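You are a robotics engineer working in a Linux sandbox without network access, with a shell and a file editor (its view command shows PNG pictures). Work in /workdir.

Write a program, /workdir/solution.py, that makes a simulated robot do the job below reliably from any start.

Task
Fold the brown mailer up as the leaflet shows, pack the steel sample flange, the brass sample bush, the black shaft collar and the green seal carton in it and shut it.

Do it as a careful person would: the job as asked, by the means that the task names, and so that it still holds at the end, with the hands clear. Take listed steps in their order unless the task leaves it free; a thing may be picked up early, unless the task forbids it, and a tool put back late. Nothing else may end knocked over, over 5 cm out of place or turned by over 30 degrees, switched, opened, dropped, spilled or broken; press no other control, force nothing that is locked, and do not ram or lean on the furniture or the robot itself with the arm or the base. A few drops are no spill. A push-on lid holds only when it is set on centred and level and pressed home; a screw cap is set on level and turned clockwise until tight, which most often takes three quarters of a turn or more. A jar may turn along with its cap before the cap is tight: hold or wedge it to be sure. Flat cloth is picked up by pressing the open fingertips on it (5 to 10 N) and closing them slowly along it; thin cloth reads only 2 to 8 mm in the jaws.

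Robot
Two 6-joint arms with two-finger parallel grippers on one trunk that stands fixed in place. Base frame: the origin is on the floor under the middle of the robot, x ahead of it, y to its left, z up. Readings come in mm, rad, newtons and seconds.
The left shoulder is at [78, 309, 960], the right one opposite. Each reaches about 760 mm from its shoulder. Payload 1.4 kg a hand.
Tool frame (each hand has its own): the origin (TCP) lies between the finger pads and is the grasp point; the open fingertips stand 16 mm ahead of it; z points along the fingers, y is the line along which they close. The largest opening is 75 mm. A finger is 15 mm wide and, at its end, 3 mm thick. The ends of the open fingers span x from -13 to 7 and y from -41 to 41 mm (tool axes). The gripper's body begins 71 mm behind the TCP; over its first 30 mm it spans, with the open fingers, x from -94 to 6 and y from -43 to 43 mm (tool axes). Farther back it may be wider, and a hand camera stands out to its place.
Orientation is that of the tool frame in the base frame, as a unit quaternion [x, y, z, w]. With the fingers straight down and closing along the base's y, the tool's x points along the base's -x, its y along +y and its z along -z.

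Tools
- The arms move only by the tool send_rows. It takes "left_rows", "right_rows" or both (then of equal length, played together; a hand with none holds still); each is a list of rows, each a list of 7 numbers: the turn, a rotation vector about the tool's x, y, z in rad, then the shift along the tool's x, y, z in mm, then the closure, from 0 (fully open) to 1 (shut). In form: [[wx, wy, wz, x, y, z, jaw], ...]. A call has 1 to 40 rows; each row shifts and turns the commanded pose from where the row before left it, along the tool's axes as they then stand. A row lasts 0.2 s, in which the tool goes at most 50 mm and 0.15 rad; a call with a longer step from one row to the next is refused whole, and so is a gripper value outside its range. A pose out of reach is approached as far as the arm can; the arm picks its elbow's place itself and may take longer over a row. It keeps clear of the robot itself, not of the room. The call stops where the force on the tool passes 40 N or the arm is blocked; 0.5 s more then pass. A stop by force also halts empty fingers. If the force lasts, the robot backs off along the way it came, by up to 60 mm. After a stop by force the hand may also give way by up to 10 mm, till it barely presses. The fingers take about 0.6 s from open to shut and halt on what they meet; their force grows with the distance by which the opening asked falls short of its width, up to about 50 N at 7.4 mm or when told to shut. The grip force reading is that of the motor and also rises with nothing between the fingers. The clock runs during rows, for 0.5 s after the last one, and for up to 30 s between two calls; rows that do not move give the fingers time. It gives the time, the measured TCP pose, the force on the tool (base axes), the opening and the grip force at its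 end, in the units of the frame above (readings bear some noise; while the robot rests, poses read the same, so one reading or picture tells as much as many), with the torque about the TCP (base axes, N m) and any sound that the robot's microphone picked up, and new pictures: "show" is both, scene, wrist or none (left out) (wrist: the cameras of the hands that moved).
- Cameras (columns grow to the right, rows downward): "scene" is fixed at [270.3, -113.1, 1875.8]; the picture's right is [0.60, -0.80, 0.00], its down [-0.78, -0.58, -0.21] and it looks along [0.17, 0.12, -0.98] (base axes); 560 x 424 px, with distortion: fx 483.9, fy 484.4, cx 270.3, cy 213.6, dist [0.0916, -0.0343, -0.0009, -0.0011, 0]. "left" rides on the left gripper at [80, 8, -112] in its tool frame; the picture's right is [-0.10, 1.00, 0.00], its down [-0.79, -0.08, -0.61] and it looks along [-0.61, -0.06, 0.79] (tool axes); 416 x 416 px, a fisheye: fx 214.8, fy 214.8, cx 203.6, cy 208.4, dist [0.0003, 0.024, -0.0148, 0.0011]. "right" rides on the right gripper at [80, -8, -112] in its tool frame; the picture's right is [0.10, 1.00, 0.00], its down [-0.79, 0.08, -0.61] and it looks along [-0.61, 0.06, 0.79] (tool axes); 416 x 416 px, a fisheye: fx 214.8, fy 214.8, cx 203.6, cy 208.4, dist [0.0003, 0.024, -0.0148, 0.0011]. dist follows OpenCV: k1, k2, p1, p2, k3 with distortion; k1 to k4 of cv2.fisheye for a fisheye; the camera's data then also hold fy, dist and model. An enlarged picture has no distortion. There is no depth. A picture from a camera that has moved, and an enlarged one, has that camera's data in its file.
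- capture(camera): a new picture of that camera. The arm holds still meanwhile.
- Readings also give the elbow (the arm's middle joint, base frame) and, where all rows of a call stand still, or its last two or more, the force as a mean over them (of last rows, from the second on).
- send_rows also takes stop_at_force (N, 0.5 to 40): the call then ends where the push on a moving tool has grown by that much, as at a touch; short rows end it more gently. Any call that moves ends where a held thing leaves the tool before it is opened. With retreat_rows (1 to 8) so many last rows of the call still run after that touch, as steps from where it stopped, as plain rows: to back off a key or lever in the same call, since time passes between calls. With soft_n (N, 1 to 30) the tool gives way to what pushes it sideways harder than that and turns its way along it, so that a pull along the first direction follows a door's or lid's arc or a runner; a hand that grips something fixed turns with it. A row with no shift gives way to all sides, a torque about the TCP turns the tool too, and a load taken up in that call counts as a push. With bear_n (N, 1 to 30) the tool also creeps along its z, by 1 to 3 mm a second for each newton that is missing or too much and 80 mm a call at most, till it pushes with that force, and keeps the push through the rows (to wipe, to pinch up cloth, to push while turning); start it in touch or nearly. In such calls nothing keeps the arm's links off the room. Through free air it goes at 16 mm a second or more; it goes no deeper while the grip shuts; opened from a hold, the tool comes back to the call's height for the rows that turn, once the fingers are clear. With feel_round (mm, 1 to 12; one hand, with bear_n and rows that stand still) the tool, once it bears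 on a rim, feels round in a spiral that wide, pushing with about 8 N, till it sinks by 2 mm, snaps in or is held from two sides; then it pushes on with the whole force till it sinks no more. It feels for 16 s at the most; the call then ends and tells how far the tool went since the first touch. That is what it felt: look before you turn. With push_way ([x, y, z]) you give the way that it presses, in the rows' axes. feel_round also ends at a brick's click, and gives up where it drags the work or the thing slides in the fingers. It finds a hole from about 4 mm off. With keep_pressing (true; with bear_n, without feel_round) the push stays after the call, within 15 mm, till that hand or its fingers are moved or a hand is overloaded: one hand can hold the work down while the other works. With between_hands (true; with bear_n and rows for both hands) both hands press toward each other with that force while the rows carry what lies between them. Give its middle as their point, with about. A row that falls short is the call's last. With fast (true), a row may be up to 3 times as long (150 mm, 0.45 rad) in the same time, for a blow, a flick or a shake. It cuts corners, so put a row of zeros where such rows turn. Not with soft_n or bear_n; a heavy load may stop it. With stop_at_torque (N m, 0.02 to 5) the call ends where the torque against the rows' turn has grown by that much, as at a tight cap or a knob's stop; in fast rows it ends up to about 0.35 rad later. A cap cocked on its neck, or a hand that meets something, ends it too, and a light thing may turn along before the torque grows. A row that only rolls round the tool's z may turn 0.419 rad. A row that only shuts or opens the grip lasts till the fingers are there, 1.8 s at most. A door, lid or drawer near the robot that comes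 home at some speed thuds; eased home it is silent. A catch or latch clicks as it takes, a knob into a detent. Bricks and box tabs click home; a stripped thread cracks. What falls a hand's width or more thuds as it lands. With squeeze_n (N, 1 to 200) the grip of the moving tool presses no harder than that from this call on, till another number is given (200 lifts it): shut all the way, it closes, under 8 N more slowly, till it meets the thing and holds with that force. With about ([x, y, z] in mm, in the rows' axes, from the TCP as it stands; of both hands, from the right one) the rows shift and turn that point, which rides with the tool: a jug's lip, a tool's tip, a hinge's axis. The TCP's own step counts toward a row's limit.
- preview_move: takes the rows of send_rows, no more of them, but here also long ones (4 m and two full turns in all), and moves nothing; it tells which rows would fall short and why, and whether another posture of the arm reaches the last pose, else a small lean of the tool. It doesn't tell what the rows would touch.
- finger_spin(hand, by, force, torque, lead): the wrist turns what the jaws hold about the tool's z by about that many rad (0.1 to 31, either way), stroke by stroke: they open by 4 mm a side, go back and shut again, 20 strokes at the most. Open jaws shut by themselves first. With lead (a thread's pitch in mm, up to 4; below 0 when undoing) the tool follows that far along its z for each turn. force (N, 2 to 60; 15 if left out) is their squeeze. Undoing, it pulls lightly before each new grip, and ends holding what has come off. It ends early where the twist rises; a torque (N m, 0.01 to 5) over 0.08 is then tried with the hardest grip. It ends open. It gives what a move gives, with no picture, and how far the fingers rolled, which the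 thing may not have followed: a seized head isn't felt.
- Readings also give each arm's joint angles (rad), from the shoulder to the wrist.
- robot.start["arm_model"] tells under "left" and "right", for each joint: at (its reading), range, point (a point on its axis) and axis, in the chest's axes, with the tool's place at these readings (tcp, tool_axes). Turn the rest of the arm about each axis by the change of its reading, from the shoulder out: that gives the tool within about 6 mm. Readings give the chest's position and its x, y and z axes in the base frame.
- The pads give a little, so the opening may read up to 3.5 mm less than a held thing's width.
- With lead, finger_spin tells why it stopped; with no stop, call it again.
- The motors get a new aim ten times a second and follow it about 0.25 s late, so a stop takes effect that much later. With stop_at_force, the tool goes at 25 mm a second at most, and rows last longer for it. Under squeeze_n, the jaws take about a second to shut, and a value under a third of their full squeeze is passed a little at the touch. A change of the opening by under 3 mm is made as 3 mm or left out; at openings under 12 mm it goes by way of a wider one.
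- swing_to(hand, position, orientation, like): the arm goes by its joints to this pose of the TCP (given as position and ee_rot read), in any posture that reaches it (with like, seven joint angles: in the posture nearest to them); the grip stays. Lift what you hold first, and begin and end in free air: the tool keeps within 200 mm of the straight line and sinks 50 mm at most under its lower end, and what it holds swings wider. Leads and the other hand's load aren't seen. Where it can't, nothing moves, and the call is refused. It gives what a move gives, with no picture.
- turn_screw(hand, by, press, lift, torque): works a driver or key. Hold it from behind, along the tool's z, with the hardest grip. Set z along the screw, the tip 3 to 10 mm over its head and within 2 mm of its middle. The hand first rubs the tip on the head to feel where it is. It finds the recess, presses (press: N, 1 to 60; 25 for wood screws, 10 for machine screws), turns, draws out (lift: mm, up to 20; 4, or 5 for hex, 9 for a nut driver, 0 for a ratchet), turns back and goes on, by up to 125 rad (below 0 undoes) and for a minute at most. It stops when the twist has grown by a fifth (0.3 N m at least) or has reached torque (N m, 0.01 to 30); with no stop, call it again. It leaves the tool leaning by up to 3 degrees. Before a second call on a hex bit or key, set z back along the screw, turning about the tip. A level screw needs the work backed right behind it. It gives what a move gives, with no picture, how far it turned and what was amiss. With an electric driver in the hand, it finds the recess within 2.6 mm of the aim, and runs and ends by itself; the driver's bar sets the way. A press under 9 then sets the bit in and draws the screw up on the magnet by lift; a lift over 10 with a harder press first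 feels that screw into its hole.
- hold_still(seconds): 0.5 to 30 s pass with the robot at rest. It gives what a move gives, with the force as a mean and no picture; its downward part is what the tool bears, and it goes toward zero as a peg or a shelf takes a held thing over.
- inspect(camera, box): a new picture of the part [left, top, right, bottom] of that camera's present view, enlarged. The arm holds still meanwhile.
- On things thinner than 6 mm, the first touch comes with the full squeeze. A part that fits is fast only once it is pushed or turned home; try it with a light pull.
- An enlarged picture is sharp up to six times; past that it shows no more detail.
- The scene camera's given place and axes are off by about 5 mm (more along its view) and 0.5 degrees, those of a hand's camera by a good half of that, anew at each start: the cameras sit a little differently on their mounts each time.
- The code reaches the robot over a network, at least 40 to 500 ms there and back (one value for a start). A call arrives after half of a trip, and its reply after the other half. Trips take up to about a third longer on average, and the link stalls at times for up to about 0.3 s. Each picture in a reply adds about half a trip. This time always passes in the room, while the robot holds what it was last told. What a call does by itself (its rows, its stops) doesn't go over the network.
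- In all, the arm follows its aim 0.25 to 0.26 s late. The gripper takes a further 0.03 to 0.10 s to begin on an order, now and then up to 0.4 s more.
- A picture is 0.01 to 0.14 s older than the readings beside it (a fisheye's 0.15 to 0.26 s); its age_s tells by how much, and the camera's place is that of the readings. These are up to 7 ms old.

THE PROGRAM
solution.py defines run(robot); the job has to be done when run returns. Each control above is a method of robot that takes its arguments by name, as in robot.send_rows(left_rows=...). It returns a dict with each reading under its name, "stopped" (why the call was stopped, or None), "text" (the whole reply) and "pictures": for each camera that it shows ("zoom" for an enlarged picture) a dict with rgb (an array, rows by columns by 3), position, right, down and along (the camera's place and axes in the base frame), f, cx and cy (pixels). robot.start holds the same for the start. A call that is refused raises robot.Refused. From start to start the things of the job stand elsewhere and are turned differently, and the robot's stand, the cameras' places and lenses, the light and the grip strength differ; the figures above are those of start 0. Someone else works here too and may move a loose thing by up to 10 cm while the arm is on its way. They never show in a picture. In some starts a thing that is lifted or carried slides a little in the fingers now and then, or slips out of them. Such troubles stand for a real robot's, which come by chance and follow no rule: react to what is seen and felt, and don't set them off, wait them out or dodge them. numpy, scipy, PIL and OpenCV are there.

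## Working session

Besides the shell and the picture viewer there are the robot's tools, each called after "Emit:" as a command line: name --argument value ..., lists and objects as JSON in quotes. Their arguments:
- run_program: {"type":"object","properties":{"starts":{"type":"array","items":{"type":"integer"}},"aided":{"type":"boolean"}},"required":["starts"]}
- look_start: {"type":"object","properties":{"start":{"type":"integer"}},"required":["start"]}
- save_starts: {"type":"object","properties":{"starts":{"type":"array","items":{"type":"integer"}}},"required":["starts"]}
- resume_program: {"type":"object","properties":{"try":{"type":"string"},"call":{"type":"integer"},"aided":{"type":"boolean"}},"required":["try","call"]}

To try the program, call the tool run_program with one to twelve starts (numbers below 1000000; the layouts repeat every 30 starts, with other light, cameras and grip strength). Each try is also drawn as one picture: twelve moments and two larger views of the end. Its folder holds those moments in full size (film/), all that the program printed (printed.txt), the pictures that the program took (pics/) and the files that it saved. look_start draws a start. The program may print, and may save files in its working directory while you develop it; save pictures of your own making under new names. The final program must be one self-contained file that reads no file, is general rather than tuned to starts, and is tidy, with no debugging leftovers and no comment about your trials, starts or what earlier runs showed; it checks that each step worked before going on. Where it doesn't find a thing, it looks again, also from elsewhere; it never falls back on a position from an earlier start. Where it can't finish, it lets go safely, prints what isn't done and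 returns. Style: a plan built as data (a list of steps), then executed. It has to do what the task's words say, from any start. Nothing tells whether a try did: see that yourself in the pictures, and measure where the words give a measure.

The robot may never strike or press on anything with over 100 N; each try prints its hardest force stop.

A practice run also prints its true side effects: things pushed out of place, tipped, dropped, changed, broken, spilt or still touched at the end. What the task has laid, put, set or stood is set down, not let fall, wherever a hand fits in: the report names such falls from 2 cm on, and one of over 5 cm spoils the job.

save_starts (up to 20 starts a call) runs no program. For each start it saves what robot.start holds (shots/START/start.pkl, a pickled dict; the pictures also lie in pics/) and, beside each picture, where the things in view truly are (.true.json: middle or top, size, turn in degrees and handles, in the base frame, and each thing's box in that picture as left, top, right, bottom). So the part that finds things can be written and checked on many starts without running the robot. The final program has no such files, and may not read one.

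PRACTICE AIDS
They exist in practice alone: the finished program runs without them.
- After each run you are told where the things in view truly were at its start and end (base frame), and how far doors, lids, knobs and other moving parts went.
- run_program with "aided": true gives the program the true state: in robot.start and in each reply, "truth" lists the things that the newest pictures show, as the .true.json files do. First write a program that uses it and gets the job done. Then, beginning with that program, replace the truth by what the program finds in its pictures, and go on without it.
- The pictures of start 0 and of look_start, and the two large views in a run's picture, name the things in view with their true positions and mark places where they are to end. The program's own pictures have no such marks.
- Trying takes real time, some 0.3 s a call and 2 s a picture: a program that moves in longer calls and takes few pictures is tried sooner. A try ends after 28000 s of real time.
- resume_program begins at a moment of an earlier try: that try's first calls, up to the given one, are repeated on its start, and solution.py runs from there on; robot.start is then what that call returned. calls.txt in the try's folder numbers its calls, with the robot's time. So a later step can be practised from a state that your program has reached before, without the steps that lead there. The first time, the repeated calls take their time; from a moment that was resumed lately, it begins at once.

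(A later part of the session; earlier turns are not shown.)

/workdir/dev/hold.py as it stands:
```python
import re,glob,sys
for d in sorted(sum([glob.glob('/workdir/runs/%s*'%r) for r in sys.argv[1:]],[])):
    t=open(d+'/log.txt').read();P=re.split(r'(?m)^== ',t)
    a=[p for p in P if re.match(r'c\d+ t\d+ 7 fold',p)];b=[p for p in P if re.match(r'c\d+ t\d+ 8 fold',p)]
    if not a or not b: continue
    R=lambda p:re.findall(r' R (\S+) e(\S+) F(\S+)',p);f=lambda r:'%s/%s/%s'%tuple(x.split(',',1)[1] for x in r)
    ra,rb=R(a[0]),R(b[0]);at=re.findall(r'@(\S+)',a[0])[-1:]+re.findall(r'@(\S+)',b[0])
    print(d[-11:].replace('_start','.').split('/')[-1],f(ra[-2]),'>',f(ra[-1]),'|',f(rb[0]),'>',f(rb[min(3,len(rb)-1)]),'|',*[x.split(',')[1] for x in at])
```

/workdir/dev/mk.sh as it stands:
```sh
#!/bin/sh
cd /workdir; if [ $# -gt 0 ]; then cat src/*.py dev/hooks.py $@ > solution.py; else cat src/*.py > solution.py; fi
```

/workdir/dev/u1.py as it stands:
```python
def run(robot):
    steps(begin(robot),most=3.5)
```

Emit:
resume_program --try "076_start59" --call 145 --aided true

```text
start 59: the program ran to its end; ended at 610 s after 169 calls; force stops 0; side effects: sample box front is still touched; picture: runs/077_start59/film.png
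truly, at the start (base frame, mm): brown mailer middle [392.0, 78.0, 721.0], turned -119.0 degrees; steel sample flange middle [537.0, 280.0, 729.0], turned -29.0 degrees; brown mailer inside top [395.0, 76.0, 723.0], turned -119.0 degrees; brass sample bush middle [669.0, 253.0, 730.0], turned 177.0 degrees; black shaft collar middle [603.0, -142.0, 729.0], turned 94.0 degrees; green seal carton middle [411.0, -196.0, 729.0], turned -154.0 degrees; brown mailer right wall top middle [316.0, -57.0, 721.0], turned to -0.0 degrees (shut 90.0, open 0.0); brown mailer right inner wall middle [300.0, -84.0, 721.0], turned to -0.0 degrees (shut 90.0, open 0.0); brown mailer right outer wall middle [332.0, -29.0, 721.0], turned to -0.0 degrees (shut 90.0, open 0.0); brown mailer right back ear middle [406.0, -59.0, 721.0], turned to 0.0 degrees (shut 90.0, open 0.0); brown mailer right front ear middle [268.0, 19.0, 721.0], turned to -0.0 degrees (shut 90.0, open 0.0); brown mailer right lid wing middle [480.0, -90.0, 721.0], turned to 0.0 degrees (shut 90.0, open 0.0); brown mailer back wall middle [462.0, 38.0, 721.0], turned to -0.0 degrees (shut 90.0, open 0.0); brown mailer front wall middle [322.0, 117.0, 721.0], turned to 0.0 degrees (shut 90.0, open 0.0); brown mailer lid middle [531.0, -1.0, 721.0], turned to -0.0 degrees (shut 90.0, open 0.0); brown mailer left front ear middle [378.0, 215.0, 721.0], turned to -0.0 degrees (shut 90.0, open 0.0)
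truly, at the end (base frame, mm): brown mailer middle [401.0, -1.0, 722.0], turned -91.0 degrees; steel sample flange middle [395.0, 457.0, 729.0], turned -39.0 degrees; brown mailer inside top [405.0, -1.0, 723.0], turned -91.0 degrees; brass sample bush middle [479.0, 454.0, 730.0], turned 169.0 degrees; black shaft collar middle [478.0, -456.0, 729.0], turned 102.0 degrees; green seal carton middle [393.0, -455.0, 729.0], turned -65.0 degrees; brown mailer left front ear middle [372.0, 88.0, 750.0], turned to 93.7 degrees (shut 90.0, open 0.0); brown mailer front wall middle [348.0, 0.0, 750.0], turned to 88.4 degrees (shut 90.0, open 0.0); brown mailer left outer wall middle [402.0, 114.0, 740.0], turned to 40.3 degrees (shut 90.0, open 0.0); brown mailer left back ear middle [443.0, 88.0, 755.0], turned to 90.2 degrees (shut 90.0, open 0.0); brown mailer left wall top middle [403.0, 139.0, 761.0], turned to 1.3 degrees (shut 90.0, open 0.0); brown mailer left inner wall middle [403.0, 162.0, 783.0], turned to 1.3 degrees (shut 90.0, open 0.0); brown mailer back wall middle [463.0, -2.0, 749.0], turned to 68.4 degrees (shut 90.0, open 0.0); brown mailer right inner wall middle [398.0, -162.0, 785.0], turned to 1.4 degrees (shut 90.0, open 0.0); brown mailer right front ear middle [370.0, -89.0, 750.0], turned to 93.6 degrees (shut 90.0, open 0.0); brown mailer right lid wing middle [492.0, -106.0, 822.0], turned to 0.7 degrees (shut 90.0, open 0.0)
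truly, parts that move: brown mailer right wall top turns from 90 (shut) to 0 (open) degrees: -0 at the start, -0 to 7.7 on the way, 1.4 at the end; brown mailer right inner wall turns from 90 (shut) to 0 (open) degrees: -0 at the start, -0 to 6.7 on the way, 1.4 at the end; brown mailer right outer wall turns from 90 (shut) to 0 (open) degrees: -0 at the start, -0 to 90.5 on the way, 90.5 at the end; brown mailer right back ear turns from 90 (shut) to 0 (open) degrees: 0 at the start, -15.3 to 161 on the way, 93.2 at the end; brown mailer right front ear turns from 90 (shut) to 0 (open) degrees: -0 at the start, -25 to 161.4 on the way, 93.6 at the end; brown mailer right lid wing turns from 90 (shut) to 0 (open) degrees: 0 at the start, 0 to 0.9 on the way, 0.7 at the end; brown mailer back wall turns from 90 (shut) to 0 (open) degrees: -0 at the start, -0.1 to 143.4 on the way, 68.4 at the end; brown mailer front wall turns from 90 (shut) to 0 (open) degrees: 0 at the start, 0 to 147 on the way, 88.4 at the end
```

```bash
cd /workdir && python3 dev/hold.py 077; awk '/9 turn/{f=1} /12 raise/{f=0} f' runs/077*/log.txt | cut -c1-120; grep -E 'TROUBLE|==' runs/077*/log.txt
```

```text
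077.59 -17,27/1,-2/-6,9 > -13,24/5,-3/-3,9 | -11,24/10,-3/-3,9 > -13,24/9,-3/-2,10 | -42 -37 -21
== c197 t392 9 turn the mailer
c199 L -112,-53,130 e-2,2,-0 F-1,3,0 op30
c200 L -66,-55,84 e0,-1,0 F-2,2,0 op30
c201 L -53,-52,36 e-0,1,0 F-1,1,1 op30
c202 L -52,-54,36 e1,-1,1 F-1,2,0 op2
c203 L -55,73,34 e1,-1,-1 F-0,-1,1 op2 bw=81 @398,2,-90,0
   look c206 err -0,1,0.4
c207 L -49,-50,33 e2,2,-1 F-1,-1,1 op24
c208 L -73,-53,115 e-1,1,-1 F-1,-0,-2 op24
c209 L -73,-53,130 e-1,2,-0 F1,-1,-1 op24
== c210 t424 10 fold the right ears in
   look c214 err -1,1,0.3 fw 88(87)
c215 L -78,-56,112 e-1,-2,-2 F0,1,1 op30
c216 L -78,-57,79 e-1,-3,-1 F0,-0,1 op30
c217 L -54,-54,35 e-1,-1,-1 F-1,-2,1 op30
c218 L -53,-53,35 e0,-0,-0 F-1,-1,0 op2
c219 L -54,-55,33 e-1,-2,-2 F-2,0,14 op2
   look c221 err -2,1,0.5 fw 88(88)
c222 R 190,-0,141 e-0,-0,1 F0,-1,1
c223 R 172,86,67 e-1,2,2 F-1,-2,1
c224 R 117,76,13 e-1,-3,-3 F1,4,-2
c225 R 120,38,17 e-1,-3,-1 F2,3,-2 rbe=36 bw=89
c226 R 102,19,19 e-3,-4,-1 F2,1,2 rbe=82
c227 R 83,26,27 e0,-2,0 F1,0,-2 rbe=116 bw=79
c228 R 63,47,24 e-1,1,2 F0,-2,1 rbe=161 bw=66
c230 R 125,11,45 e-1,-2,0 F-0,1,-2 rbe=93
c231 R 167,-87,75 e-0,3,2 F0,-1,-2
c232 R 111,-89,21 e-2,-3,-1 F0,-0,1
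c233 R 116,-48,24 e-2,-3,-0 F0,-3,-0 rfe=26
c234 R 101,-22,27 e-3,5,3 F2,-0,1 rfe=83
c235 R 80,-25,22 e-2,-1,0 F1,2,2 rfe=123
c236 R 66,-39,17 e2,-2,-1 F1,3,-1 rfe=161
c238 R 126,-12,48 e-0,0,2 F-0,-1,0 rfe=94
c239 R 128,-13,132 e2,-0,2 F-1,-2,-2
   look c242 err -3,1,0.5 rfe 85(94) bw 66(66) rbe 94(93)
== c242 t481 11 fold the left ears in
c243 L -52,-54,32 e1,0,-1 F-0,0,0 op24
c244 L -87,-58,108 e1,-1,-1 F-0,-0,-1 op24
c245 L -86,-56,132 e1,0,2 F1,0,0 op24
   look c248 err -2,1,0.6 fw 88(88) rfe 85(94)
c249 R 76,-55,113 e-1,-0,-1 F0,1,1 op30
c250 R 76,-55,79 e-1,-0,-1 F-0,1,1 op30
c251 R 53,-52,35 e0,1,-1 F1,-2,1 op30
c252 R 52,-51,36 e-1,2,0 F1,-0,0 op2 @403,1,-90,0
c253 R 54,-52,34 e1,1,-2 F4,-2,15 op2
   look c255 err -0,1,0.4 fw 89(88) rfe 85(94)
c256 L -190,-1,141 e-0,-1,1 F1,-1,1
c257 L -174,83,66 e-1,-0,0 F0,-2,0
c258 L -119,78,14 e-1,-2,-2 F-0,4,-2
c259 L -122,37,15 e-0,-4,-3 F-0,3,-2 lbe=40
c260 L -103,19,17 e2,-5,-2 F-1,1,1 lbe=80
c261 L -84,26,24 e-2,-2,-2 F-1,2,0 bw=80 lbe=110
c262 L -65,46,23 e-1,0,1 F-1,-1,0 bw=67 lbe=156
c264 L -126,11,44 e0,-1,-1 F0,0,-1 lbe=90
c265 L -168,-88,73 e-1,2,1 F0,0,-1
c266 L -113,-88,20 e-1,-2,-2 F-1,0,1
c267 L -117,-47,23 e2,-2,-0 F1,-4,-0 lfe=24
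c268 L -103,-28,25 e2,-1,0 F-2,-2,2 lfe=74
c269 L -80,-28,22 e2,-4,0 F-1,0,1 lfe=126
c270 L -66,-38,18 e-2,-0,-0 F-2,4,-0 lfe=161
c272 L -126,-13,47 e0,-0,1 F-0,-0,-1 lfe=94
c273 L -127,-13,130 e-1,-1,0 F1,0,-3
   look c276 err 1,1,0.1 rfe 85(94) lfe 85(94) bw 67(67) lbe 90(90)
== c145 t282 7 fold the front wall up
== c171 t328 8 fold the back wall up
== c197 t392 9 turn the mailer
== c210 t424 10 fold the right ears in
== c242 t481 11 fold the left ears in
== c276 t544 12 raise the left side
== c290 t570 13 raise the right side
== c314 t610 14 stop
```

```bash
cd /workdir && rm -rf bak/src_078; cp -r src bak/src_078; sh dev/mk.sh dev/u1.py
```

```text
(no output)
```

Emit:
run_program --starts '[61,62,63,65,66,68,69,72,73,74,76,77]' --aided true

```text
start 61: the program ran to its end; ended at 1044 s after 587 calls; force stops 0; side effects: none; picture: runs/078_start61/film.png
truly, at the start (base frame, mm): brown mailer middle [448.0, 155.0, 721.0], turned -68.0 degrees; steel sample flange middle [526.0, 396.0, 729.0], turned -168.0 degrees; brown mailer inside top [452.0, 156.0, 723.0], turned -68.0 degrees; brass sample bush middle [623.0, 416.0, 730.0], turned -5.0 degrees; black shaft collar middle [577.0, -61.0, 729.0], turned -105.0 degrees; green seal carton middle [663.0, -325.0, 729.0], turned -59.0 degrees; brown mailer right front ear middle [417.0, 21.0, 721.0], turned to -0.0 degrees (shut 90.0, open 0.0); brown mailer front wall middle [374.0, 125.0, 721.0], turned to 0.0 degrees (shut 90.0, open 0.0); brown mailer right outer wall middle [494.0, 41.0, 721.0], turned to -0.0 degrees (shut 90.0, open 0.0); brown mailer right wall top middle [506.0, 11.0, 721.0], turned to -0.0 degrees (shut 90.0, open 0.0); brown mailer right inner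 wall middle [518.0, -18.0, 721.0], turned to -0.0 degrees (shut 90.0, open 0.0); brown mailer left front ear middle [333.0, 229.0, 721.0], turned to -0.0 degrees (shut 90.0, open 0.0); brown mailer left inner wall middle [378.0, 327.0, 721.0], turned to -0.0 degrees (shut 90.0, open 0.0); brown mailer right back ear middle [564.0, 80.0, 721.0], turned to 0.0 degrees (shut 90.0, open 0.0); brown mailer left outer wall middle [402.0, 268.0, 721.0], turned to -0.0 degrees (shut 90.0, open 0.0); brown mailer back wall middle [523.0, 185.0, 721.0], turned to -0.0 degrees (shut 90.0, open 0.0)
truly, at the end (base frame, mm): brown mailer right wall top middle [404.0, -97.0, 779.0], turned to 91.8 degrees (shut 90.0, open 0.0); brown mailer left wall top middle [411.0, 83.0, 779.0], turned to 91.6 degrees (shut 90.0, open 0.0); brown mailer right lid wing middle [405.0, -88.0, 756.0], turned to 93.1 degrees (shut 90.0, open 0.0); brown mailer right outer wall middle [403.0, -101.0, 751.0], turned to 89.5 degrees (shut 90.0, open 0.0); brown mailer right inner wall middle [404.0, -94.0, 751.0], turned to 87.5 degrees (shut 90.0, open 0.0); brown mailer left lid wing middle [412.0, 74.0, 756.0], turned to 91.2 degrees (shut 90.0, open 0.0); brown mailer left outer wall middle [411.0, 86.0, 751.0], turned to 89.5 degrees (shut 90.0, open 0.0); brown mailer left inner wall middle [411.0, 79.0, 751.0], turned to 87.7 degrees (shut 90.0, open 0.0); brown mailer lid middle [408.0, -7.0, 777.0], turned to 91.4 degrees (shut 90.0, open 0.0); brown mailer front wall middle [355.0, -5.0, 750.0], turned to 89.1 degrees (shut 90.0, open 0.0); brown mailer back wall middle [458.0, -9.0, 751.0], turned to 91.3 degrees (shut 90.0, open 0.0)
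truly, parts that move: brown mailer right front ear turns from 90 (shut) to 0 (open) degrees: -0 at the start, -22.5 to 161.4 on the way, 89.4 at the end; brown mailer front wall turns from 90 (shut) to 0 (open) degrees: 0 at the start, 0 to 146.1 on the way, 89.1 at the end; brown mailer right outer wall turns from 90 (shut) to 0 (open) degrees: -0 at the start, -0 to 90.5 on the way, 89.5 at the end; brown mailer right wall top turns from 90 (shut) to 0 (open) degrees: -0 at the start, -0 to 98.1 on the way, 91.8 at the end; brown mailer right inner wall turns from 90 (shut) to 0 (open) degrees: -0 at the start, -0 to 109.5 on the way, 87.5 at the end; brown mailer left front ear turns from 90 (shut) to 0 (open) degrees: -0 at the start, -22.5 to 161.4 on the way, 89.4 at the end; brown mailer left inner wall turns from 90 (shut) to 0 (open) degrees: -0 at the start, -0 to 110 on the way, 87.7 at the end; brown mailer right back ear turns from 90 (shut) to 0 (open) degrees: 0 at the start, -14.7 to 159.8 on the way, 89.4 at the end
The mailer is folded, packed and shut.

start 62: the program ran to its end; ended at 1209 s after 663 calls; force stops 0; side effects: none; picture: runs/078_start62/film.png
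truly, at the start (base frame, mm): brown mailer middle [393.0, 41.0, 721.0], turned -120.0 degrees; steel sample flange middle [593.0, 308.0, 729.0], turned 70.0 degrees; brown mailer inside top [397.0, 39.0, 723.0], turned -120.0 degrees; brass sample bush middle [451.0, 365.0, 730.0], turned 139.0 degrees; black shaft collar middle [622.0, -182.0, 729.0], turned 102.0 degrees; green seal carton middle [464.0, -298.0, 729.0], turned -83.0 degrees; brown mailer right inner wall middle [301.0, -120.0, 721.0], turned to -0.0 degrees (shut 90.0, open 0.0); brown mailer right wall top middle [317.0, -93.0, 721.0], turned to -0.0 degrees (shut 90.0, open 0.0); brown mailer left front ear middle [380.0, 178.0, 721.0], turned to -0.0 degrees (shut 90.0, open 0.0); brown mailer right back ear middle [406.0, -95.0, 721.0], turned to 0.0 degrees (shut 90.0, open 0.0); brown mailer right lid wing middle [481.0, -127.0, 721.0], turned to 0.0 degrees (shut 90.0, open 0.0)
truly, at the end (base frame, mm): brown mailer right wall top middle [420.0, -95.0, 779.0], turned to 91.4 degrees (shut 90.0, open 0.0); brown mailer left wall top middle [427.0, 85.0, 780.0], turned to 90.3 degrees (shut 90.0, open 0.0); brown mailer right lid wing middle [421.0, -86.0, 756.0], turned to 92.9 degrees (shut 90.0, open 0.0); brown mailer right outer wall middle [420.0, -98.0, 751.0], turned to 89.5 degrees (shut 90.0, open 0.0); brown mailer right inner wall middle [420.0, -91.0, 751.0], turned to 87.8 degrees (shut 90.0, open 0.0); brown mailer left lid wing middle [427.0, 76.0, 756.0], turned to 94.2 degrees (shut 90.0, open 0.0); brown mailer left outer wall middle [427.0, 89.0, 751.0], turned to 89.5 degrees (shut 90.0, open 0.0); brown mailer left inner wall middle [427.0, 82.0, 751.0], turned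 to 89.0 degrees (shut 90.0, open 0.0); brown mailer lid middle [424.0, -5.0, 777.0], turned to 91.4 degrees (shut 90.0, open 0.0); brown mailer front wall middle [371.0, -3.0, 750.0], turned to 89.1 degrees (shut 90.0, open 0.0); brown mailer back wall middle [474.0, -7.0, 751.0], turned to 91.3 degrees (shut 90.0, open 0.0)
truly, parts that move: brown mailer right inner wall turns from 90 (shut) to 0 (open) degrees: -0 at the start, -0 to 109.7 on the way, 87.8 at the end; brown mailer right wall top turns from 90 (shut) to 0 (open) degrees: -0 at the start, -0 to 97.4 on the way, 91.4 at the end; brown mailer left front ear turns from 90 (shut) to 0 (open) degrees: -0 at the start, -16 to 160.5 on the way, 89.4 at the end; brown mailer right back ear turns from 90 (shut) to 0 (open) degrees: 0 at the start, -15 to 159.8 on the way, 89.4 at the end; brown mailer right lid wing turns from 90 (shut) to 0 (open) degrees: 0 at the start, -2.9 to 170.9 on the way, 92.9 at the end; brown mailer left inner wall turns from 90 (shut) to 0 (open) degrees: -0 at the start, -0.1 to 109 on the way, 89 at the end; brown mailer left wall top turns from 90 (shut) to 0 (open) degrees: -0 at the start, -0.1 to 98.6 on the way, 90.3 at the end; brown mailer left outer wall turns from 90 (shut) to 0 (open) degrees: -0 at the start, -0 to 90.5 on the way, 89.5 at the end
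Could not pack the steel sample flange: a move was stopped: stopped in row 3 (left hand): the held thing left the tool; the commanded pose is now the measured one.
Could not pack the steel sample flange: a move was stopped: stopped in row 3 (left hand): the held thing left the tool; the commanded pose is now the measured one.
Could not pack the brass sample bush: the brass sample bush is not in the fingers.
The mailer is folded, packed and shut.

start 63: the program ran to its end; ended at 1040 s after 584 calls; force stops 0; side effects: none; picture: runs/078_start63/film.png
truly, at the start (base frame, mm): brown mailer middle [387.0, 27.0, 721.0], turned -90.0 degrees; steel sample flange middle [505.0, 419.0, 729.0], turned 58.0 degrees; brown mailer inside top [391.0, 27.0, 723.0], turned -90.0 degrees; brass sample bush middle [330.0, 318.0, 730.0], turned 64.0 degrees; black shaft collar middle [581.0, -182.0, 729.0], turned 97.0 degrees; green seal carton middle [406.0, -259.0, 729.0], turned -142.0 degrees; brown mailer left inner wall middle [388.0, 214.0, 721.0], turned to -0.0 degrees (shut 90.0, open 0.0); brown mailer left wall top middle [388.0, 182.0, 721.0], turned to -0.0 degrees (shut 90.0, open 0.0); brown mailer left front ear middle [309.0, 140.0, 721.0], turned to -0.0 degrees (shut 90.0, open 0.0); brown mailer left outer wall middle [388.0, 150.0, 721.0], turned to -0.0 degrees (shut 90.0, open 0.0); brown mailer right front ear middle [308.0, -85.0, 721.0], turned to -0.0 degrees (shut 90.0, open 0.0); brown mailer left back ear middle [467.0, 140.0, 721.0], turned to 0.0 degrees (shut 90.0, open 0.0); brown mailer front wall middle [307.0, 28.0, 721.0], turned to 0.0 degrees (shut 90.0, open 0.0); brown mailer right outer wall middle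 [387.0, -95.0, 721.0], turned to -0.0 degrees (shut 90.0, open 0.0); brown mailer right wall top middle [387.0, -127.0, 721.0], turned to -0.0 degrees (shut 90.0, open 0.0); brown mailer right inner wall middle [387.0, -159.0, 721.0], turned to -0.0 degrees (shut 90.0, open 0.0)
truly, at the end (base frame, mm): brown mailer left wall top middle [400.0, 87.0, 779.0], turned to 91.5 degrees (shut 90.0, open 0.0); brown mailer right wall top middle [407.0, -94.0, 779.0], turned to 91.6 degrees (shut 90.0, open 0.0); brown mailer right lid wing middle [407.0, -84.0, 756.0], turned to 94.2 degrees (shut 90.0, open 0.0); brown mailer left lid wing middle [401.0, 78.0, 756.0], turned to 92.1 degrees (shut 90.0, open 0.0); brown mailer right outer wall middle [407.0, -97.0, 751.0], turned to 89.5 degrees (shut 90.0, open 0.0); brown mailer left outer wall middle [400.0, 90.0, 751.0], turned to 89.5 degrees (shut 90.0, open 0.0); brown mailer right inner wall middle [407.0, -90.0, 751.0], turned to 87.6 degrees (shut 90.0, open 0.0); brown mailer left inner wall middle [400.0, 83.0, 751.0], turned to 87.8 degrees (shut 90.0, open 0.0); brown mailer lid middle [403.0, -3.0, 777.0], turned to 91.4 degrees (shut 90.0, open 0.0); brown mailer front wall middle [351.0, -5.0, 750.0], turned to 89.1 degrees (shut 90.0, open 0.0); brown mailer tuck flap middle [354.0, -5.0, 749.0], turned to 88.2 degrees (shut 90.0, open 0.0); brown mailer back wall middle [454.0, -1.0, 751.0], turned to 91.3 degrees (shut 90.0, open 0.0); leaflet middle [784.0, -45.0, 853.0], turned -103.0 degrees
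truly, parts that move: brown mailer left inner wall turns from 90 (shut) to 0 (open) degrees: -0 at the start, -0 to 110.2 on the way, 87.8 at the end; brown mailer left wall top turns from 90 (shut) to 0 (open) degrees: -0 at the start, -0.1 to 98.4 on the way, 91.5 at the end; brown mailer left front ear turns from 90 (shut) to 0 (open) degrees: -0 at the start, -27.8 to 161.2 on the way, 89.4 at the end; brown mailer left outer wall turns from 90 (shut) to 0 (open) degrees: -0 at the start, -0 to 90.5 on the way, 89.5 at the end; brown mailer right front ear turns from 90 (shut) to 0 (open) degrees: -0 at the start, -27.8 to 160.5 on the way, 89.4 at the end; brown mailer left back ear turns from 90 (shut) to 0 (open) degrees: 0 at the start, -13.6 to 154.6 on the way, 89.5 at the end; brown mailer front wall turns from 90 (shut) to 0 (open) degrees: 0 at the start, 0 to 148.4 on the way, 89.1 at the end; brown mailer right outer wall turns from 90 (shut) to 0 (open) degrees: -0 at the start, -0 to 90.5 on the way, 89.5 at the end
The mailer is folded, packed and shut.

start 65: the program ran to its end; ended at 1193 s after 629 calls; force stops 1, the hardest at 40 N; side effects: none; picture: runs/078_start65/film.png
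truly, at the start (base frame, mm): brown mailer middle [381.0, 29.0, 721.0], turned -103.0 degrees; steel sample flange middle [369.0, 367.0, 729.0], turned -158.0 degrees; brown mailer inside top [385.0, 28.0, 723.0], turned -103.0 degrees; brass sample bush middle [642.0, 194.0, 730.0], turned 106.0 degrees; black shaft collar middle [421.0, -310.0, 729.0], turned -79.0 degrees; green seal carton middle [534.0, -273.0, 729.0], turned -59.0 degrees; brown mailer right front ear middle [278.0, -63.0, 721.0], turned to -0.0 degrees (shut 90.0, open 0.0); brown mailer right outer wall middle [353.0, -91.0, 721.0], turned to -0.0 degrees (shut 90.0, open 0.0); brown mailer right wall top middle [345.0, -122.0, 721.0], turned to -0.0 degrees (shut 90.0, open 0.0); brown mailer right inner wall middle [338.0, -153.0, 721.0], turned to -0.0 degrees (shut 90.0, open 0.0); brown mailer left front ear middle [329.0, 156.0, 721.0], turned to -0.0 degrees (shut 90.0, open 0.0); brown mailer front wall middle [302.0, 47.0, 721.0], turned to 0.0 degrees (shut 90.0, open 0.0); brown mailer left outer wall middle [408.0, 148.0, 721.0], turned to -0.0 degrees (shut 90.0, open 0.0); brown mailer left wall top middle [416.0, 180.0, 721.0], turned to -0.0 degrees (shut 90.0, open 0.0); brown mailer left inner wall middle [423.0, 210.0, 721.0], turned to -0.0 degrees (shut 90.0, open 0.0); brown mailer right back ear middle [432.0, -99.0, 721.0], turned to 0.0 degrees (shut 90.0, open 0.0)
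truly, at the end (base frame, mm): brown mailer right wall top middle [407.0, -93.0, 779.0], turned to 91.1 degrees (shut 90.0, open 0.0); brown mailer left wall top middle [414.0, 87.0, 779.0], turned to 91.3 degrees (shut 90.0, open 0.0); brown mailer right lid wing middle [408.0, -84.0, 756.0], turned to 94.1 degrees (shut 90.0, open 0.0); brown mailer right outer wall middle [407.0, -97.0, 751.0], turned to 89.5 degrees (shut 90.0, open 0.0); brown mailer right inner wall middle [407.0, -90.0, 751.0], turned to 88.2 degrees (shut 90.0, open 0.0); brown mailer left lid wing middle [415.0, 77.0, 756.0], turned to 95.4 degrees (shut 90.0, open 0.0); brown mailer left outer wall middle [415.0, 90.0, 751.0], turned to 89.5 degrees (shut 90.0, open 0.0); brown mailer left inner wall middle [414.0, 83.0, 751.0], turned to 88.0 degrees (shut 90.0, open 0.0); brown mailer lid middle [411.0, -3.0, 777.0], turned to 91.4 degrees (shut 90.0, open 0.0); brown mailer front wall middle [359.0, -1.0, 750.0], turned to 89.1 degrees (shut 90.0, open 0.0); brown mailer back wall middle [462.0, -5.0, 751.0], turned to 91.3 degrees (shut 90.0, open 0.0)
truly, parts that move: brown mailer right front ear turns from 90 (shut) to 0 (open) degrees: -0 at the start, -28.1 to 160.9 on the way, 89.4 at the end; brown mailer right outer wall turns from 90 (shut) to 0 (open) degrees: -0 at the start, -0 to 90.6 on the way, 89.5 at the end; brown mailer right wall top turns from 90 (shut) to 0 (open) degrees: -0 at the start, -0 to 94.6 on the way, 91.1 at the end; brown mailer right inner wall turns from 90 (shut) to 0 (open) degrees: -0 at the start, -0 to 110 on the way, 88.2 at the end; brown mailer left front ear turns from 90 (shut) to 0 (open) degrees: -0 at the start, -28.1 to 160.8 on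 the way, 89.4 at the end; brown mailer front wall turns from 90 (shut) to 0 (open) degrees: 0 at the start, 0 to 148.6 on the way, 89.1 at the end; brown mailer left outer wall turns from 90 (shut) to 0 (open) degrees: -0 at the start, -0 to 90.5 on the way, 89.5 at the end; brown mailer left wall top turns from 90 (shut) to 0 (open) degrees: -0 at the start, -0.1 to 98.2 on the way, 91.3 at the end
Could not clear the left of the table: the steel sample flange is not in the fingers.
Could not fold the front wall up: a move was stopped: stopped in row 9 (left hand): the force on the tool passed its limit at 40 N (the readings are from after the stop); the commanded pose is now the measured one.
The mailer is folded, packed and shut.

start 66: the program ran to its end; ended at 1217 s after 628 calls; force stops 0; side effects: none; picture: runs/078_start66/film.png
truly, at the start (base frame, mm): brown mailer middle [418.0, -70.0, 721.0], turned -97.0 degrees; steel sample flange middle [386.0, 281.0, 729.0], turned 176.0 degrees; brown mailer inside top [422.0, -71.0, 723.0], turned -97.0 degrees; brass sample bush middle [548.0, 138.0, 730.0], turned -7.0 degrees; black shaft collar middle [586.0, -376.0, 729.0], turned 172.0 degrees; green seal carton middle [610.0, -284.0, 729.0], turned 77.0 degrees; brown mailer left front ear middle [354.0, 51.0, 721.0], turned to -0.0 degrees (shut 90.0, open 0.0); brown mailer left wall top middle [438.0, 83.0, 721.0], turned to -0.0 degrees (shut 90.0, open 0.0); brown mailer left inner wall middle [442.0, 114.0, 721.0], turned to -0.0 degrees (shut 90.0, open 0.0); brown mailer left outer wall middle [434.0, 51.0, 721.0], turned to -0.0 degrees (shut 90.0, open 0.0); brown mailer front wall middle [339.0, -60.0,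 721.0], turned to 0.0 degrees (shut 90.0, open 0.0); brown mailer left back ear middle [511.0, 31.0, 721.0], turned to 0.0 degrees (shut 90.0, open 0.0); brown mailer back wall middle [498.0, -81.0, 721.0], turned to -0.0 degrees (shut 90.0, open 0.0); brown mailer right front ear middle [325.0, -172.0, 721.0], turned to -0.0 degrees (shut 90.0, open 0.0); brown mailer left lid wing middle [590.0, 11.0, 721.0], turned to 0.0 degrees (shut 90.0, open 0.0); brown mailer right outer wall middle [402.0, -192.0, 721.0], turned to -0.0 degrees (shut 90.0, open 0.0)
truly, at the end (base frame, mm): brown mailer right wall top middle [386.0, -93.0, 779.0], turned to 92.2 degrees (shut 90.0, open 0.0); brown mailer left wall top middle [397.0, 87.0, 779.0], turned to 91.9 degrees (shut 90.0, open 0.0); brown mailer right lid wing middle [387.0, -84.0, 756.0], turned to 92.9 degrees (shut 90.0, open 0.0); brown mailer right outer wall middle [385.0, -96.0, 751.0], turned to 89.5 degrees (shut 90.0, open 0.0); brown mailer right inner wall middle [386.0, -89.0, 751.0], turned to 87.1 degrees (shut 90.0, open 0.0); brown mailer left lid wing middle [398.0, 78.0, 756.0], turned to 93.3 degrees (shut 90.0, open 0.0); brown mailer left outer wall middle [397.0, 90.0, 751.0], turned to 89.5 degrees (shut 90.0, open 0.0); brown mailer left inner wall middle [397.0, 83.0, 751.0], turned to 87.4 degrees (shut 90.0, open 0.0); brown mailer lid middle [392.0, -3.0, 777.0], turned to 91.4 degrees (shut 90.0, open 0.0); brown mailer front wall middle [340.0, 0.0, 750.0], turned to 89.2 degrees (shut 90.0, open 0.0); brown mailer tuck flap middle [343.0, 0.0, 749.0], turned to 88.2 degrees (shut 90.0, open 0.0); brown mailer back wall middle [442.0, -6.0, 751.0], turned to 91.3 degrees (shut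 90.0, open 0.0)
truly, parts that move: brown mailer left front ear turns from 90 (shut) to 0 (open) degrees: -0 at the start, -28.9 to 161.5 on the way, 89.5 at the end; brown mailer left wall top turns from 90 (shut) to 0 (open) degrees: -0 at the start, -0 to 98.3 on the way, 91.9 at the end; brown mailer left inner wall turns from 90 (shut) to 0 (open) degrees: -0 at the start, -0 to 109.3 on the way, 87.4 at the end; brown mailer left outer wall turns from 90 (shut) to 0 (open) degrees: -0 at the start, -0 to 90.5 on the way, 89.5 at the end; brown mailer front wall turns from 90 (shut) to 0 (open) degrees: 0 at the start, 0 to 148.7 on the way, 89.2 at the end; brown mailer left back ear turns from 90 (shut) to 0 (open) degrees: 0 at the start, -14.6 to 159.7 on the way, 89.5 at the end; brown mailer back wall turns from 90 (shut) to 0 (open) degrees: -0 at the start, -0.1 to 143.1 on the way, 91.3 at the end; brown mailer right front ear turns from 90 (shut) to 0 (open) degrees: -0 at the start, -28.9 to 161.4 on the way, 89.5 at the end
Could not fold the back wall up: the card does not give way as it should.
The mailer is folded, packed and shut.

start 68: the program ran to its end; ended at 1091 s after 601 calls; force stops 0; side effects: none; picture: runs/078_start68/film.png
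truly, at the start (base frame, mm): brown mailer middle [340.0, 5.0, 721.0], turned -111.0 degrees; steel sample flange middle [405.0, 369.0, 729.0], turned -105.0 degrees; brown mailer inside top [344.0, 4.0, 723.0], turned -111.0 degrees; brass sample bush middle [452.0, 275.0, 730.0], turned 50.0 degrees; black shaft collar middle [546.0, -225.0, 729.0], turned -11.0 degrees; green seal carton middle [413.0, -379.0, 729.0], turned 164.0 degrees; brown mailer left wall top middle [397.0, 150.0, 721.0], turned to -0.0 degrees (shut 90.0, open 0.0); brown mailer left inner wall middle [408.0, 179.0, 721.0], turned to -0.0 degrees (shut 90.0, open 0.0); brown mailer left outer wall middle [385.0, 119.0, 721.0], turned to -0.0 degrees (shut 90.0, open 0.0); brown mailer left front ear middle [308.0, 139.0, 721.0], turned to -0.0 degrees (shut 90.0, open 0.0); brown mailer left back ear middle [455.0, 81.0, 721.0], turned to 0.0 degrees (shut 90.0, open 0.0); brown mailer front wall middle [266.0, 34.0, 721.0], turned to 0.0 degrees (shut 90.0, open 0.0); brown mailer back wall middle [416.0, -24.0, 721.0], turned to -0.0 degrees (shut 90.0, open 0.0); brown mailer left lid wing middle [527.0, 43.0, 721.0], turned to 0.0 degrees (shut 90.0, open 0.0); brown mailer lid middle [489.0, -53.0, 721.0], turned to -0.0 degrees (shut 90.0, open 0.0); brown mailer right front ear middle [226.0, -71.0, 721.0], turned to -0.0 degrees (shut 90.0, open 0.0)
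truly, at the end (base frame, mm): brown mailer right wall top middle [418.0, -85.0, 779.0], turned to 91.0 degrees (shut 90.0, open 0.0); brown mailer left wall top middle [421.0, 95.0, 779.0], turned to 91.7 degrees (shut 90.0, open 0.0); brown mailer right lid wing middle [420.0, -76.0, 756.0], turned to 92.7 degrees (shut 90.0, open 0.0); brown mailer right outer wall middle [418.0, -88.0, 751.0], turned to 89.5 degrees (shut 90.0, open 0.0); brown mailer left lid wing middle [421.0, 86.0, 756.0], turned to 94.1 degrees (shut 90.0, open 0.0); brown mailer right inner wall middle [419.0, -81.0, 751.0], turned to 88.3 degrees (shut 90.0, open 0.0); brown mailer left outer wall middle [421.0, 99.0, 751.0], turned to 89.5 degrees (shut 90.0, open 0.0); brown mailer left inner wall middle [421.0, 92.0, 751.0], turned to 87.6 degrees (shut 90.0, open 0.0); brown mailer lid middle [420.0, 5.0, 777.0], turned to 91.4 degrees (shut 90.0, open 0.0); brown mailer front wall middle [368.0, 6.0, 750.0], turned to 89.1 degrees (shut 90.0, open 0.0); brown mailer back wall middle [470.0, 5.0, 751.0], turned to 91.3 degrees (shut 90.0, open 0.0)
truly, parts that move: brown mailer left wall top turns from 90 (shut) to 0 (open) degrees: -0 at the start, -0.1 to 98.4 on the way, 91.7 at the end; brown mailer left inner wall turns from 90 (shut) to 0 (open) degrees: -0 at the start, -0 to 109 on the way, 87.6 at the end; brown mailer left outer wall turns from 90 (shut) to 0 (open) degrees: -0 at the start, -0 to 90.5 on the way, 89.5 at the end; brown mailer left front ear turns from 90 (shut) to 0 (open) degrees: -0 at the start, -26 to 161.2 on the way, 89.4 at the end; brown mailer left back ear turns from 90 (shut) to 0 (open) degrees: 0 at the start, -16.2 to 156.6 on the way,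 89.5 at the end; brown mailer front wall turns from 90 (shut) to 0 (open) degrees: 0 at the start, 0 to 147.3 on the way, 89.1 at the end; brown mailer back wall turns from 90 (shut) to 0 (open) degrees: -0 at the start, -0.1 to 143.5 on the way, 91.3 at the end; brown mailer left lid wing turns from 90 (shut) to 0 (open) degrees: 0 at the start, -2.5 to 171.9 on the way, 94.1 at the end
The mailer is folded, packed and shut.

start 69: the program ran to its end; ended at 1118 s after 607 calls; force stops 0; side effects: none; picture: runs/078_start69/film.png
truly, at the start (base frame, mm): brown mailer middle [443.0, -66.0, 721.0], turned -100.0 degrees; steel sample flange middle [561.0, 138.0, 729.0], turned 101.0 degrees; brown mailer inside top [447.0, -66.0, 723.0], turned -100.0 degrees; brass sample bush middle [507.0, 231.0, 730.0], turned -64.0 degrees; black shaft collar middle [527.0, -385.0, 729.0], turned 174.0 degrees; green seal carton middle [428.0, -337.0, 729.0], turned 178.0 degrees; brown mailer right inner wall middle [412.0, -249.0, 721.0], turned to -0.0 degrees (shut 90.0, open 0.0); brown mailer right wall top middle [417.0, -218.0, 721.0], turned to -0.0 degrees (shut 90.0, open 0.0); brown mailer right outer wall middle [423.0, -186.0, 721.0], turned to -0.0 degrees (shut 90.0, open 0.0); brown mailer right front ear middle [346.0, -163.0, 721.0], turned to -0.0 degrees (shut 90.0, open 0.0); brown mailer right back ear middle [502.0, -190.0, 721.0], turned to 0.0 degrees (shut 90.0, open 0.0); brown mailer right lid wing middle [583.0, -194.0, 721.0], turned to 0.0 degrees (shut 90.0, open 0.0); brown mailer front wall middle [364.0, -52.0, 721.0], turned to 0.0 degrees (shut 90.0, open 0.0); brown mailer back wall middle [523.0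, -79.0, 721.0], turned to -0.0 degrees (shut 90.0, open 0.0); brown mailer lid middle [601.0, -93.0, 721.0], turned to -0.0 degrees (shut 90.0, open 0.0); brown mailer tuck flap middle [675.0, -106.0, 721.0], turned to -0.0 degrees (shut 90.0, open 0.0)
truly, at the end (base frame, mm): brown mailer right wall top middle [396.0, -91.0, 779.0], turned to 91.4 degrees (shut 90.0, open 0.0); brown mailer left wall top middle [411.0, 89.0, 779.0], turned to 91.6 degrees (shut 90.0, open 0.0); brown mailer right lid wing middle [398.0, -82.0, 756.0], turned to 93.6 degrees (shut 90.0, open 0.0); brown mailer right outer wall middle [396.0, -95.0, 751.0], turned to 89.5 degrees (shut 90.0, open 0.0); brown mailer right inner wall middle [396.0, -87.0, 751.0], turned to 87.9 degrees (shut 90.0, open 0.0); brown mailer left lid wing middle [411.0, 79.0, 756.0], turned to 94.1 degrees (shut 90.0, open 0.0); brown mailer left outer wall middle [411.0, 92.0, 751.0], turned to 89.5 degrees (shut 90.0, open 0.0); brown mailer left inner wall middle [411.0, 85.0, 751.0], turned to 87.6 degrees (shut 90.0, open 0.0); brown mailer lid middle [404.0, -1.0, 777.0], turned to 91.4 degrees (shut 90.0, open 0.0); brown mailer front wall middle [352.0, 3.0, 750.0], turned to 89.1 degrees (shut 90.0, open 0.0); brown mailer tuck flap middle [355.0, 3.0, 749.0], turned to 88.2 degrees (shut 90.0, open 0.0); brown mailer back wall middle [454.0, -6.0, 751.0], turned to 91.3 degrees (shut 90.0, open 0.0)
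truly, parts that move: brown mailer right inner wall turns from 90 (shut) to 0 (open) degrees: -0 at the start, -0 to 108.6 on the way, 87.9 at the end; brown mailer right wall top turns from 90 (shut) to 0 (open) degrees: -0 at the start, -0 to 98.1 on the way, 91.4 at the end; brown mailer right outer wall turns from 90 (shut) to 0 (open) degrees: -0 at the start, -0 to 90.5 on the way, 89.5 at the end; brown mailer right front ear turns from 90 (shut) to 0 (open) degrees: -0 at the start, -27.8 to 160.8 on the way, 89.4 at the end; brown mailer right back ear turns from 90 (shut) to 0 (open) degrees: 0 at the start, -18.5 to 158.8 on the way, 89.4 at the end; brown mailer right lid wing turns from 90 (shut) to 0 (open) degrees: 0 at the start, -3.3 to 172 on the way, 93.6 at the end; brown mailer front wall turns from 90 (shut) to 0 (open) degrees: 0 at the start, 0 to 148.3 on the way, 89.1 at the end; brown mailer back wall turns from 90 (shut) to 0 (open) degrees: -0 at the start, -0.1 to 144.4 on the way, 91.3 at the end
Could not clear the left of the table: the brass sample bush is not in the fingers.
The mailer is folded, packed and shut.

start 72: the program ran to its end; ended at 1035 s after 619 calls; force stops 0; side effects: none; picture: runs/078_start72/film.png
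truly, at the start (base frame, mm): brown mailer middle [508.0, 22.0, 721.0], turned -137.0 degrees; steel sample flange middle [554.0, 270.0, 729.0], turned 54.0 degrees; brown mailer inside top [511.0, 19.0, 723.0], turned -137.0 degrees; brass sample bush middle [395.0, 184.0, 730.0], turned 165.0 degrees; black shaft collar middle [543.0, -303.0, 729.0], turned -14.0 degrees; green seal carton middle [427.0, -246.0, 729.0], turned 94.0 degrees; brown mailer front wall middle [454.0, 81.0, 721.0], turned to 0.0 degrees (shut 90.0, open 0.0); brown mailer right inner wall middle [372.0, -104.0, 721.0], turned to -0.0 degrees (shut 90.0, open 0.0); brown mailer right front ear middle [372.0, 4.0, 721.0], turned to -0.0 degrees (shut 90.0, open 0.0); brown mailer left front ear middle [537.0, 157.0, 721.0], turned to -0.0 degrees (shut 90.0, open 0.0); brown mailer right wall top middle [395.0, -83.0, 721.0], turned to -0.0 degrees (shut 90.0, open 0.0); brown mailer right outer wall middle [418.0, -61.0, 721.0], turned to -0.0 degrees (shut 90.0, open 0.0); brown mailer right back ear middle [480.0, -112.0, 721.0], turned to 0.0 degrees (shut 90.0, open 0.0); brown mailer left outer wall middle [598.0, 106.0, 721.0], turned to -0.0 degrees (shut 90.0, open 0.0); brown mailer left wall top middle [622.0, 128.0, 721.0], turned to -0.0 degrees (shut 90.0, open 0.0); brown mailer right lid wing middle [541.0, -165.0, 721.0], turned to 0.0 degrees (shut 90.0, open 0.0)
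truly, at the end (base frame, mm): brown mailer right wall top middle [426.0, -93.0, 779.0], turned to 91.4 degrees (shut 90.0, open 0.0); brown mailer left wall top middle [430.0, 87.0, 779.0], turned to 91.1 degrees (shut 90.0, open 0.0); brown mailer right lid wing middle [427.0, -84.0, 756.0], turned to 93.3 degrees (shut 90.0, open 0.0); brown mailer right outer wall middle [426.0, -97.0, 751.0], turned to 89.5 degrees (shut 90.0, open 0.0); brown mailer right inner wall middle [426.0, -89.0, 751.0], turned to 87.9 degrees (shut 90.0, open 0.0); brown mailer left lid wing middle [430.0, 77.0, 756.0], turned to 93.9 degrees (shut 90.0, open 0.0); brown mailer left outer wall middle [430.0, 90.0, 751.0], turned to 89.5 degrees (shut 90.0, open 0.0); brown mailer left inner wall middle [429.0, 83.0, 751.0], turned to 88.2 degrees (shut 90.0, open 0.0); brown mailer lid middle [428.0, -3.0, 777.0], turned to 91.4 degrees (shut 90.0, open 0.0); brown mailer front wall middle [376.0, -2.0, 750.0], turned to 89.1 degrees (shut 90.0, open 0.0); brown mailer tuck flap middle [379.0, -2.0, 749.0], turned to 88.2 degrees (shut 90.0, open 0.0); brown mailer back wall middle [479.0, -4.0, 751.0], turned to 91.3 degrees (shut 90.0, open 0.0)
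truly, parts that move: brown mailer front wall turns from 90 (shut) to 0 (open) degrees: 0 at the start, 0 to 147.1 on the way, 89.1 at the end; brown mailer right inner wall turns from 90 (shut) to 0 (open) degrees: -0 at the start, -0 to 109.3 on the way, 87.9 at the end; brown mailer right front ear turns from 90 (shut) to 0 (open) degrees: -0 at the start, -25.3 to 161.4 on the way, 89.4 at the end; brown mailer left front ear turns from 90 (shut) to 0 (open) degrees: -0 at the start, -25.3 to 160.9 on the way, 89.4 at the end; brown mailer right wall top turns from 90 (shut) to 0 (open) degrees: -0 at the start, -0.1 to 98.1 on the way, 91.4 at the end; brown mailer right outer wall turns from 90 (shut) to 0 (open) degrees: -0 at the start, -0 to 90.5 on the way, 89.5 at the end; brown mailer right back ear turns from 90 (shut) to 0 (open) degrees: 0 at the start, -17.6 to 157.1 on the way, 89.4 at the end; brown mailer left outer wall turns from 90 (shut) to 0 (open) degrees: -0 at the start, -0 to 90.5 on the way, 89.5 at the end
The mailer is folded, packed and shut.

start 73: the program ran to its end; ended at 1178 s after 621 calls; force stops 0; side effects: none; picture: runs/078_start73/film.png
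truly, at the start (base frame, mm): brown mailer middle [402.0, -75.0, 721.0], turned -116.0 degrees; steel sample flange middle [287.0, 226.0, 729.0], turned 87.0 degrees; brown mailer inside top [406.0, -77.0, 723.0], turned -116.0 degrees; brass sample bush middle [563.0, 191.0, 730.0], turned 13.0 degrees; black shaft collar middle [458.0, -284.0, 729.0], turned -95.0 degrees; green seal carton middle [548.0, -313.0, 729.0], turned -116.0 degrees; brown mailer left front ear middle [380.0, 61.0, 721.0], turned to -0.0 degrees (shut 90.0, open 0.0); brown mailer front wall middle [330.0, -40.0, 721.0], turned to 0.0 degrees (shut 90.0, open 0.0); brown mailer left outer wall middle [456.0, 35.0, 721.0], turned to -0.0 degrees (shut 90.0, open 0.0); brown mailer left wall top middle [470.0, 64.0, 721.0], turned to -0.0 degrees (shut 90.0, open 0.0); brown mailer left inner wall middle [483.0, 93.0, 721.0], turned to -0.0 degrees (shut 90.0, open 0.0); brown mailer left back ear middle [522.0, -8.0, 721.0], turned to 0.0 degrees (shut 90.0, open 0.0); brown mailer right front ear middle [282.0, -141.0, 721.0], turned to -0.0 degrees (shut 90.0, open 0.0); brown mailer back wall middle [474.0, -110.0, 721.0], turned to -0.0 degrees (shut 90.0, open 0.0); brown mailer right outer wall middle [348.0, -185.0, 721.0], turned to -0.0 degrees (shut 90.0, open 0.0); brown mailer right wall top middle [334.0, -214.0, 721.0], turned to -0.0 degrees (shut 90.0, open 0.0)
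truly, at the end (base frame, mm): brown mailer right wall top middle [386.0, -102.0, 779.0], turned to 91.6 degrees (shut 90.0, open 0.0); brown mailer left wall top middle [394.0, 78.0, 779.0], turned to 91.5 degrees (shut 90.0, open 0.0); brown mailer right lid wing middle [387.0, -93.0, 756.0], turned to 94.5 degrees (shut 90.0, open 0.0); brown mailer right outer wall middle [385.0, -106.0, 751.0], turned to 89.5 degrees (shut 90.0, open 0.0); brown mailer right inner wall middle [386.0, -99.0, 751.0], turned to 87.7 degrees (shut 90.0, open 0.0); brown mailer left lid wing middle [395.0, 68.0, 756.0], turned to 92.9 degrees (shut 90.0, open 0.0); brown mailer left outer wall middle [394.0, 81.0, 751.0], turned to 89.5 degrees (shut 90.0, open 0.0); brown mailer left inner wall middle [394.0, 74.0, 751.0], turned to 87.8 degrees (shut 90.0, open 0.0); brown mailer lid middle [390.0, -12.0, 777.0], turned to 91.4 degrees (shut 90.0, open 0.0); brown mailer front wall middle [338.0, -10.0, 750.0], turned to 89.2 degrees (shut 90.0, open 0.0); brown mailer back wall middle [441.0, -15.0, 751.0], turned to 91.3 degrees (shut 90.0, open 0.0); leaflet middle [759.0, -44.0, 853.0], turned -82.0 degrees
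truly, parts that move: brown mailer left front ear turns from 90 (shut) to 0 (open) degrees: -0 at the start, -25.6 to 161.6 on the way, 89.4 at the end; brown mailer front wall turns from 90 (shut) to 0 (open) degrees: 0 at the start, 0 to 147.2 on the way, 89.2 at the end; brown mailer left outer wall turns from 90 (shut) to 0 (open) degrees: -0 at the start, -0 to 90.6 on the way, 89.5 at the end; brown mailer left wall top turns from 90 (shut) to 0 (open) degrees: -0 at the start, -0.1 to 98.6 on the way, 91.5 at the end; brown mailer left inner wall turns from 90 (shut) to 0 (open) degrees: -0 at the start, -0 to 112.2 on the way, 87.8 at the end; brown mailer left back ear turns from 90 (shut) to 0 (open) degrees: 0 at the start, -18 to 163.1 on the way, 89.5 at the end; brown mailer right front ear turns from 90 (shut) to 0 (open) degrees: -0 at the start, -25.6 to 160.3 on the way, 89.4 at the end; brown mailer back wall turns from 90 (shut) to 0 (open) degrees: -0 at the start, -0.1 to 144.2 on the way, 91.3 at the end
The mailer is folded, packed and shut.

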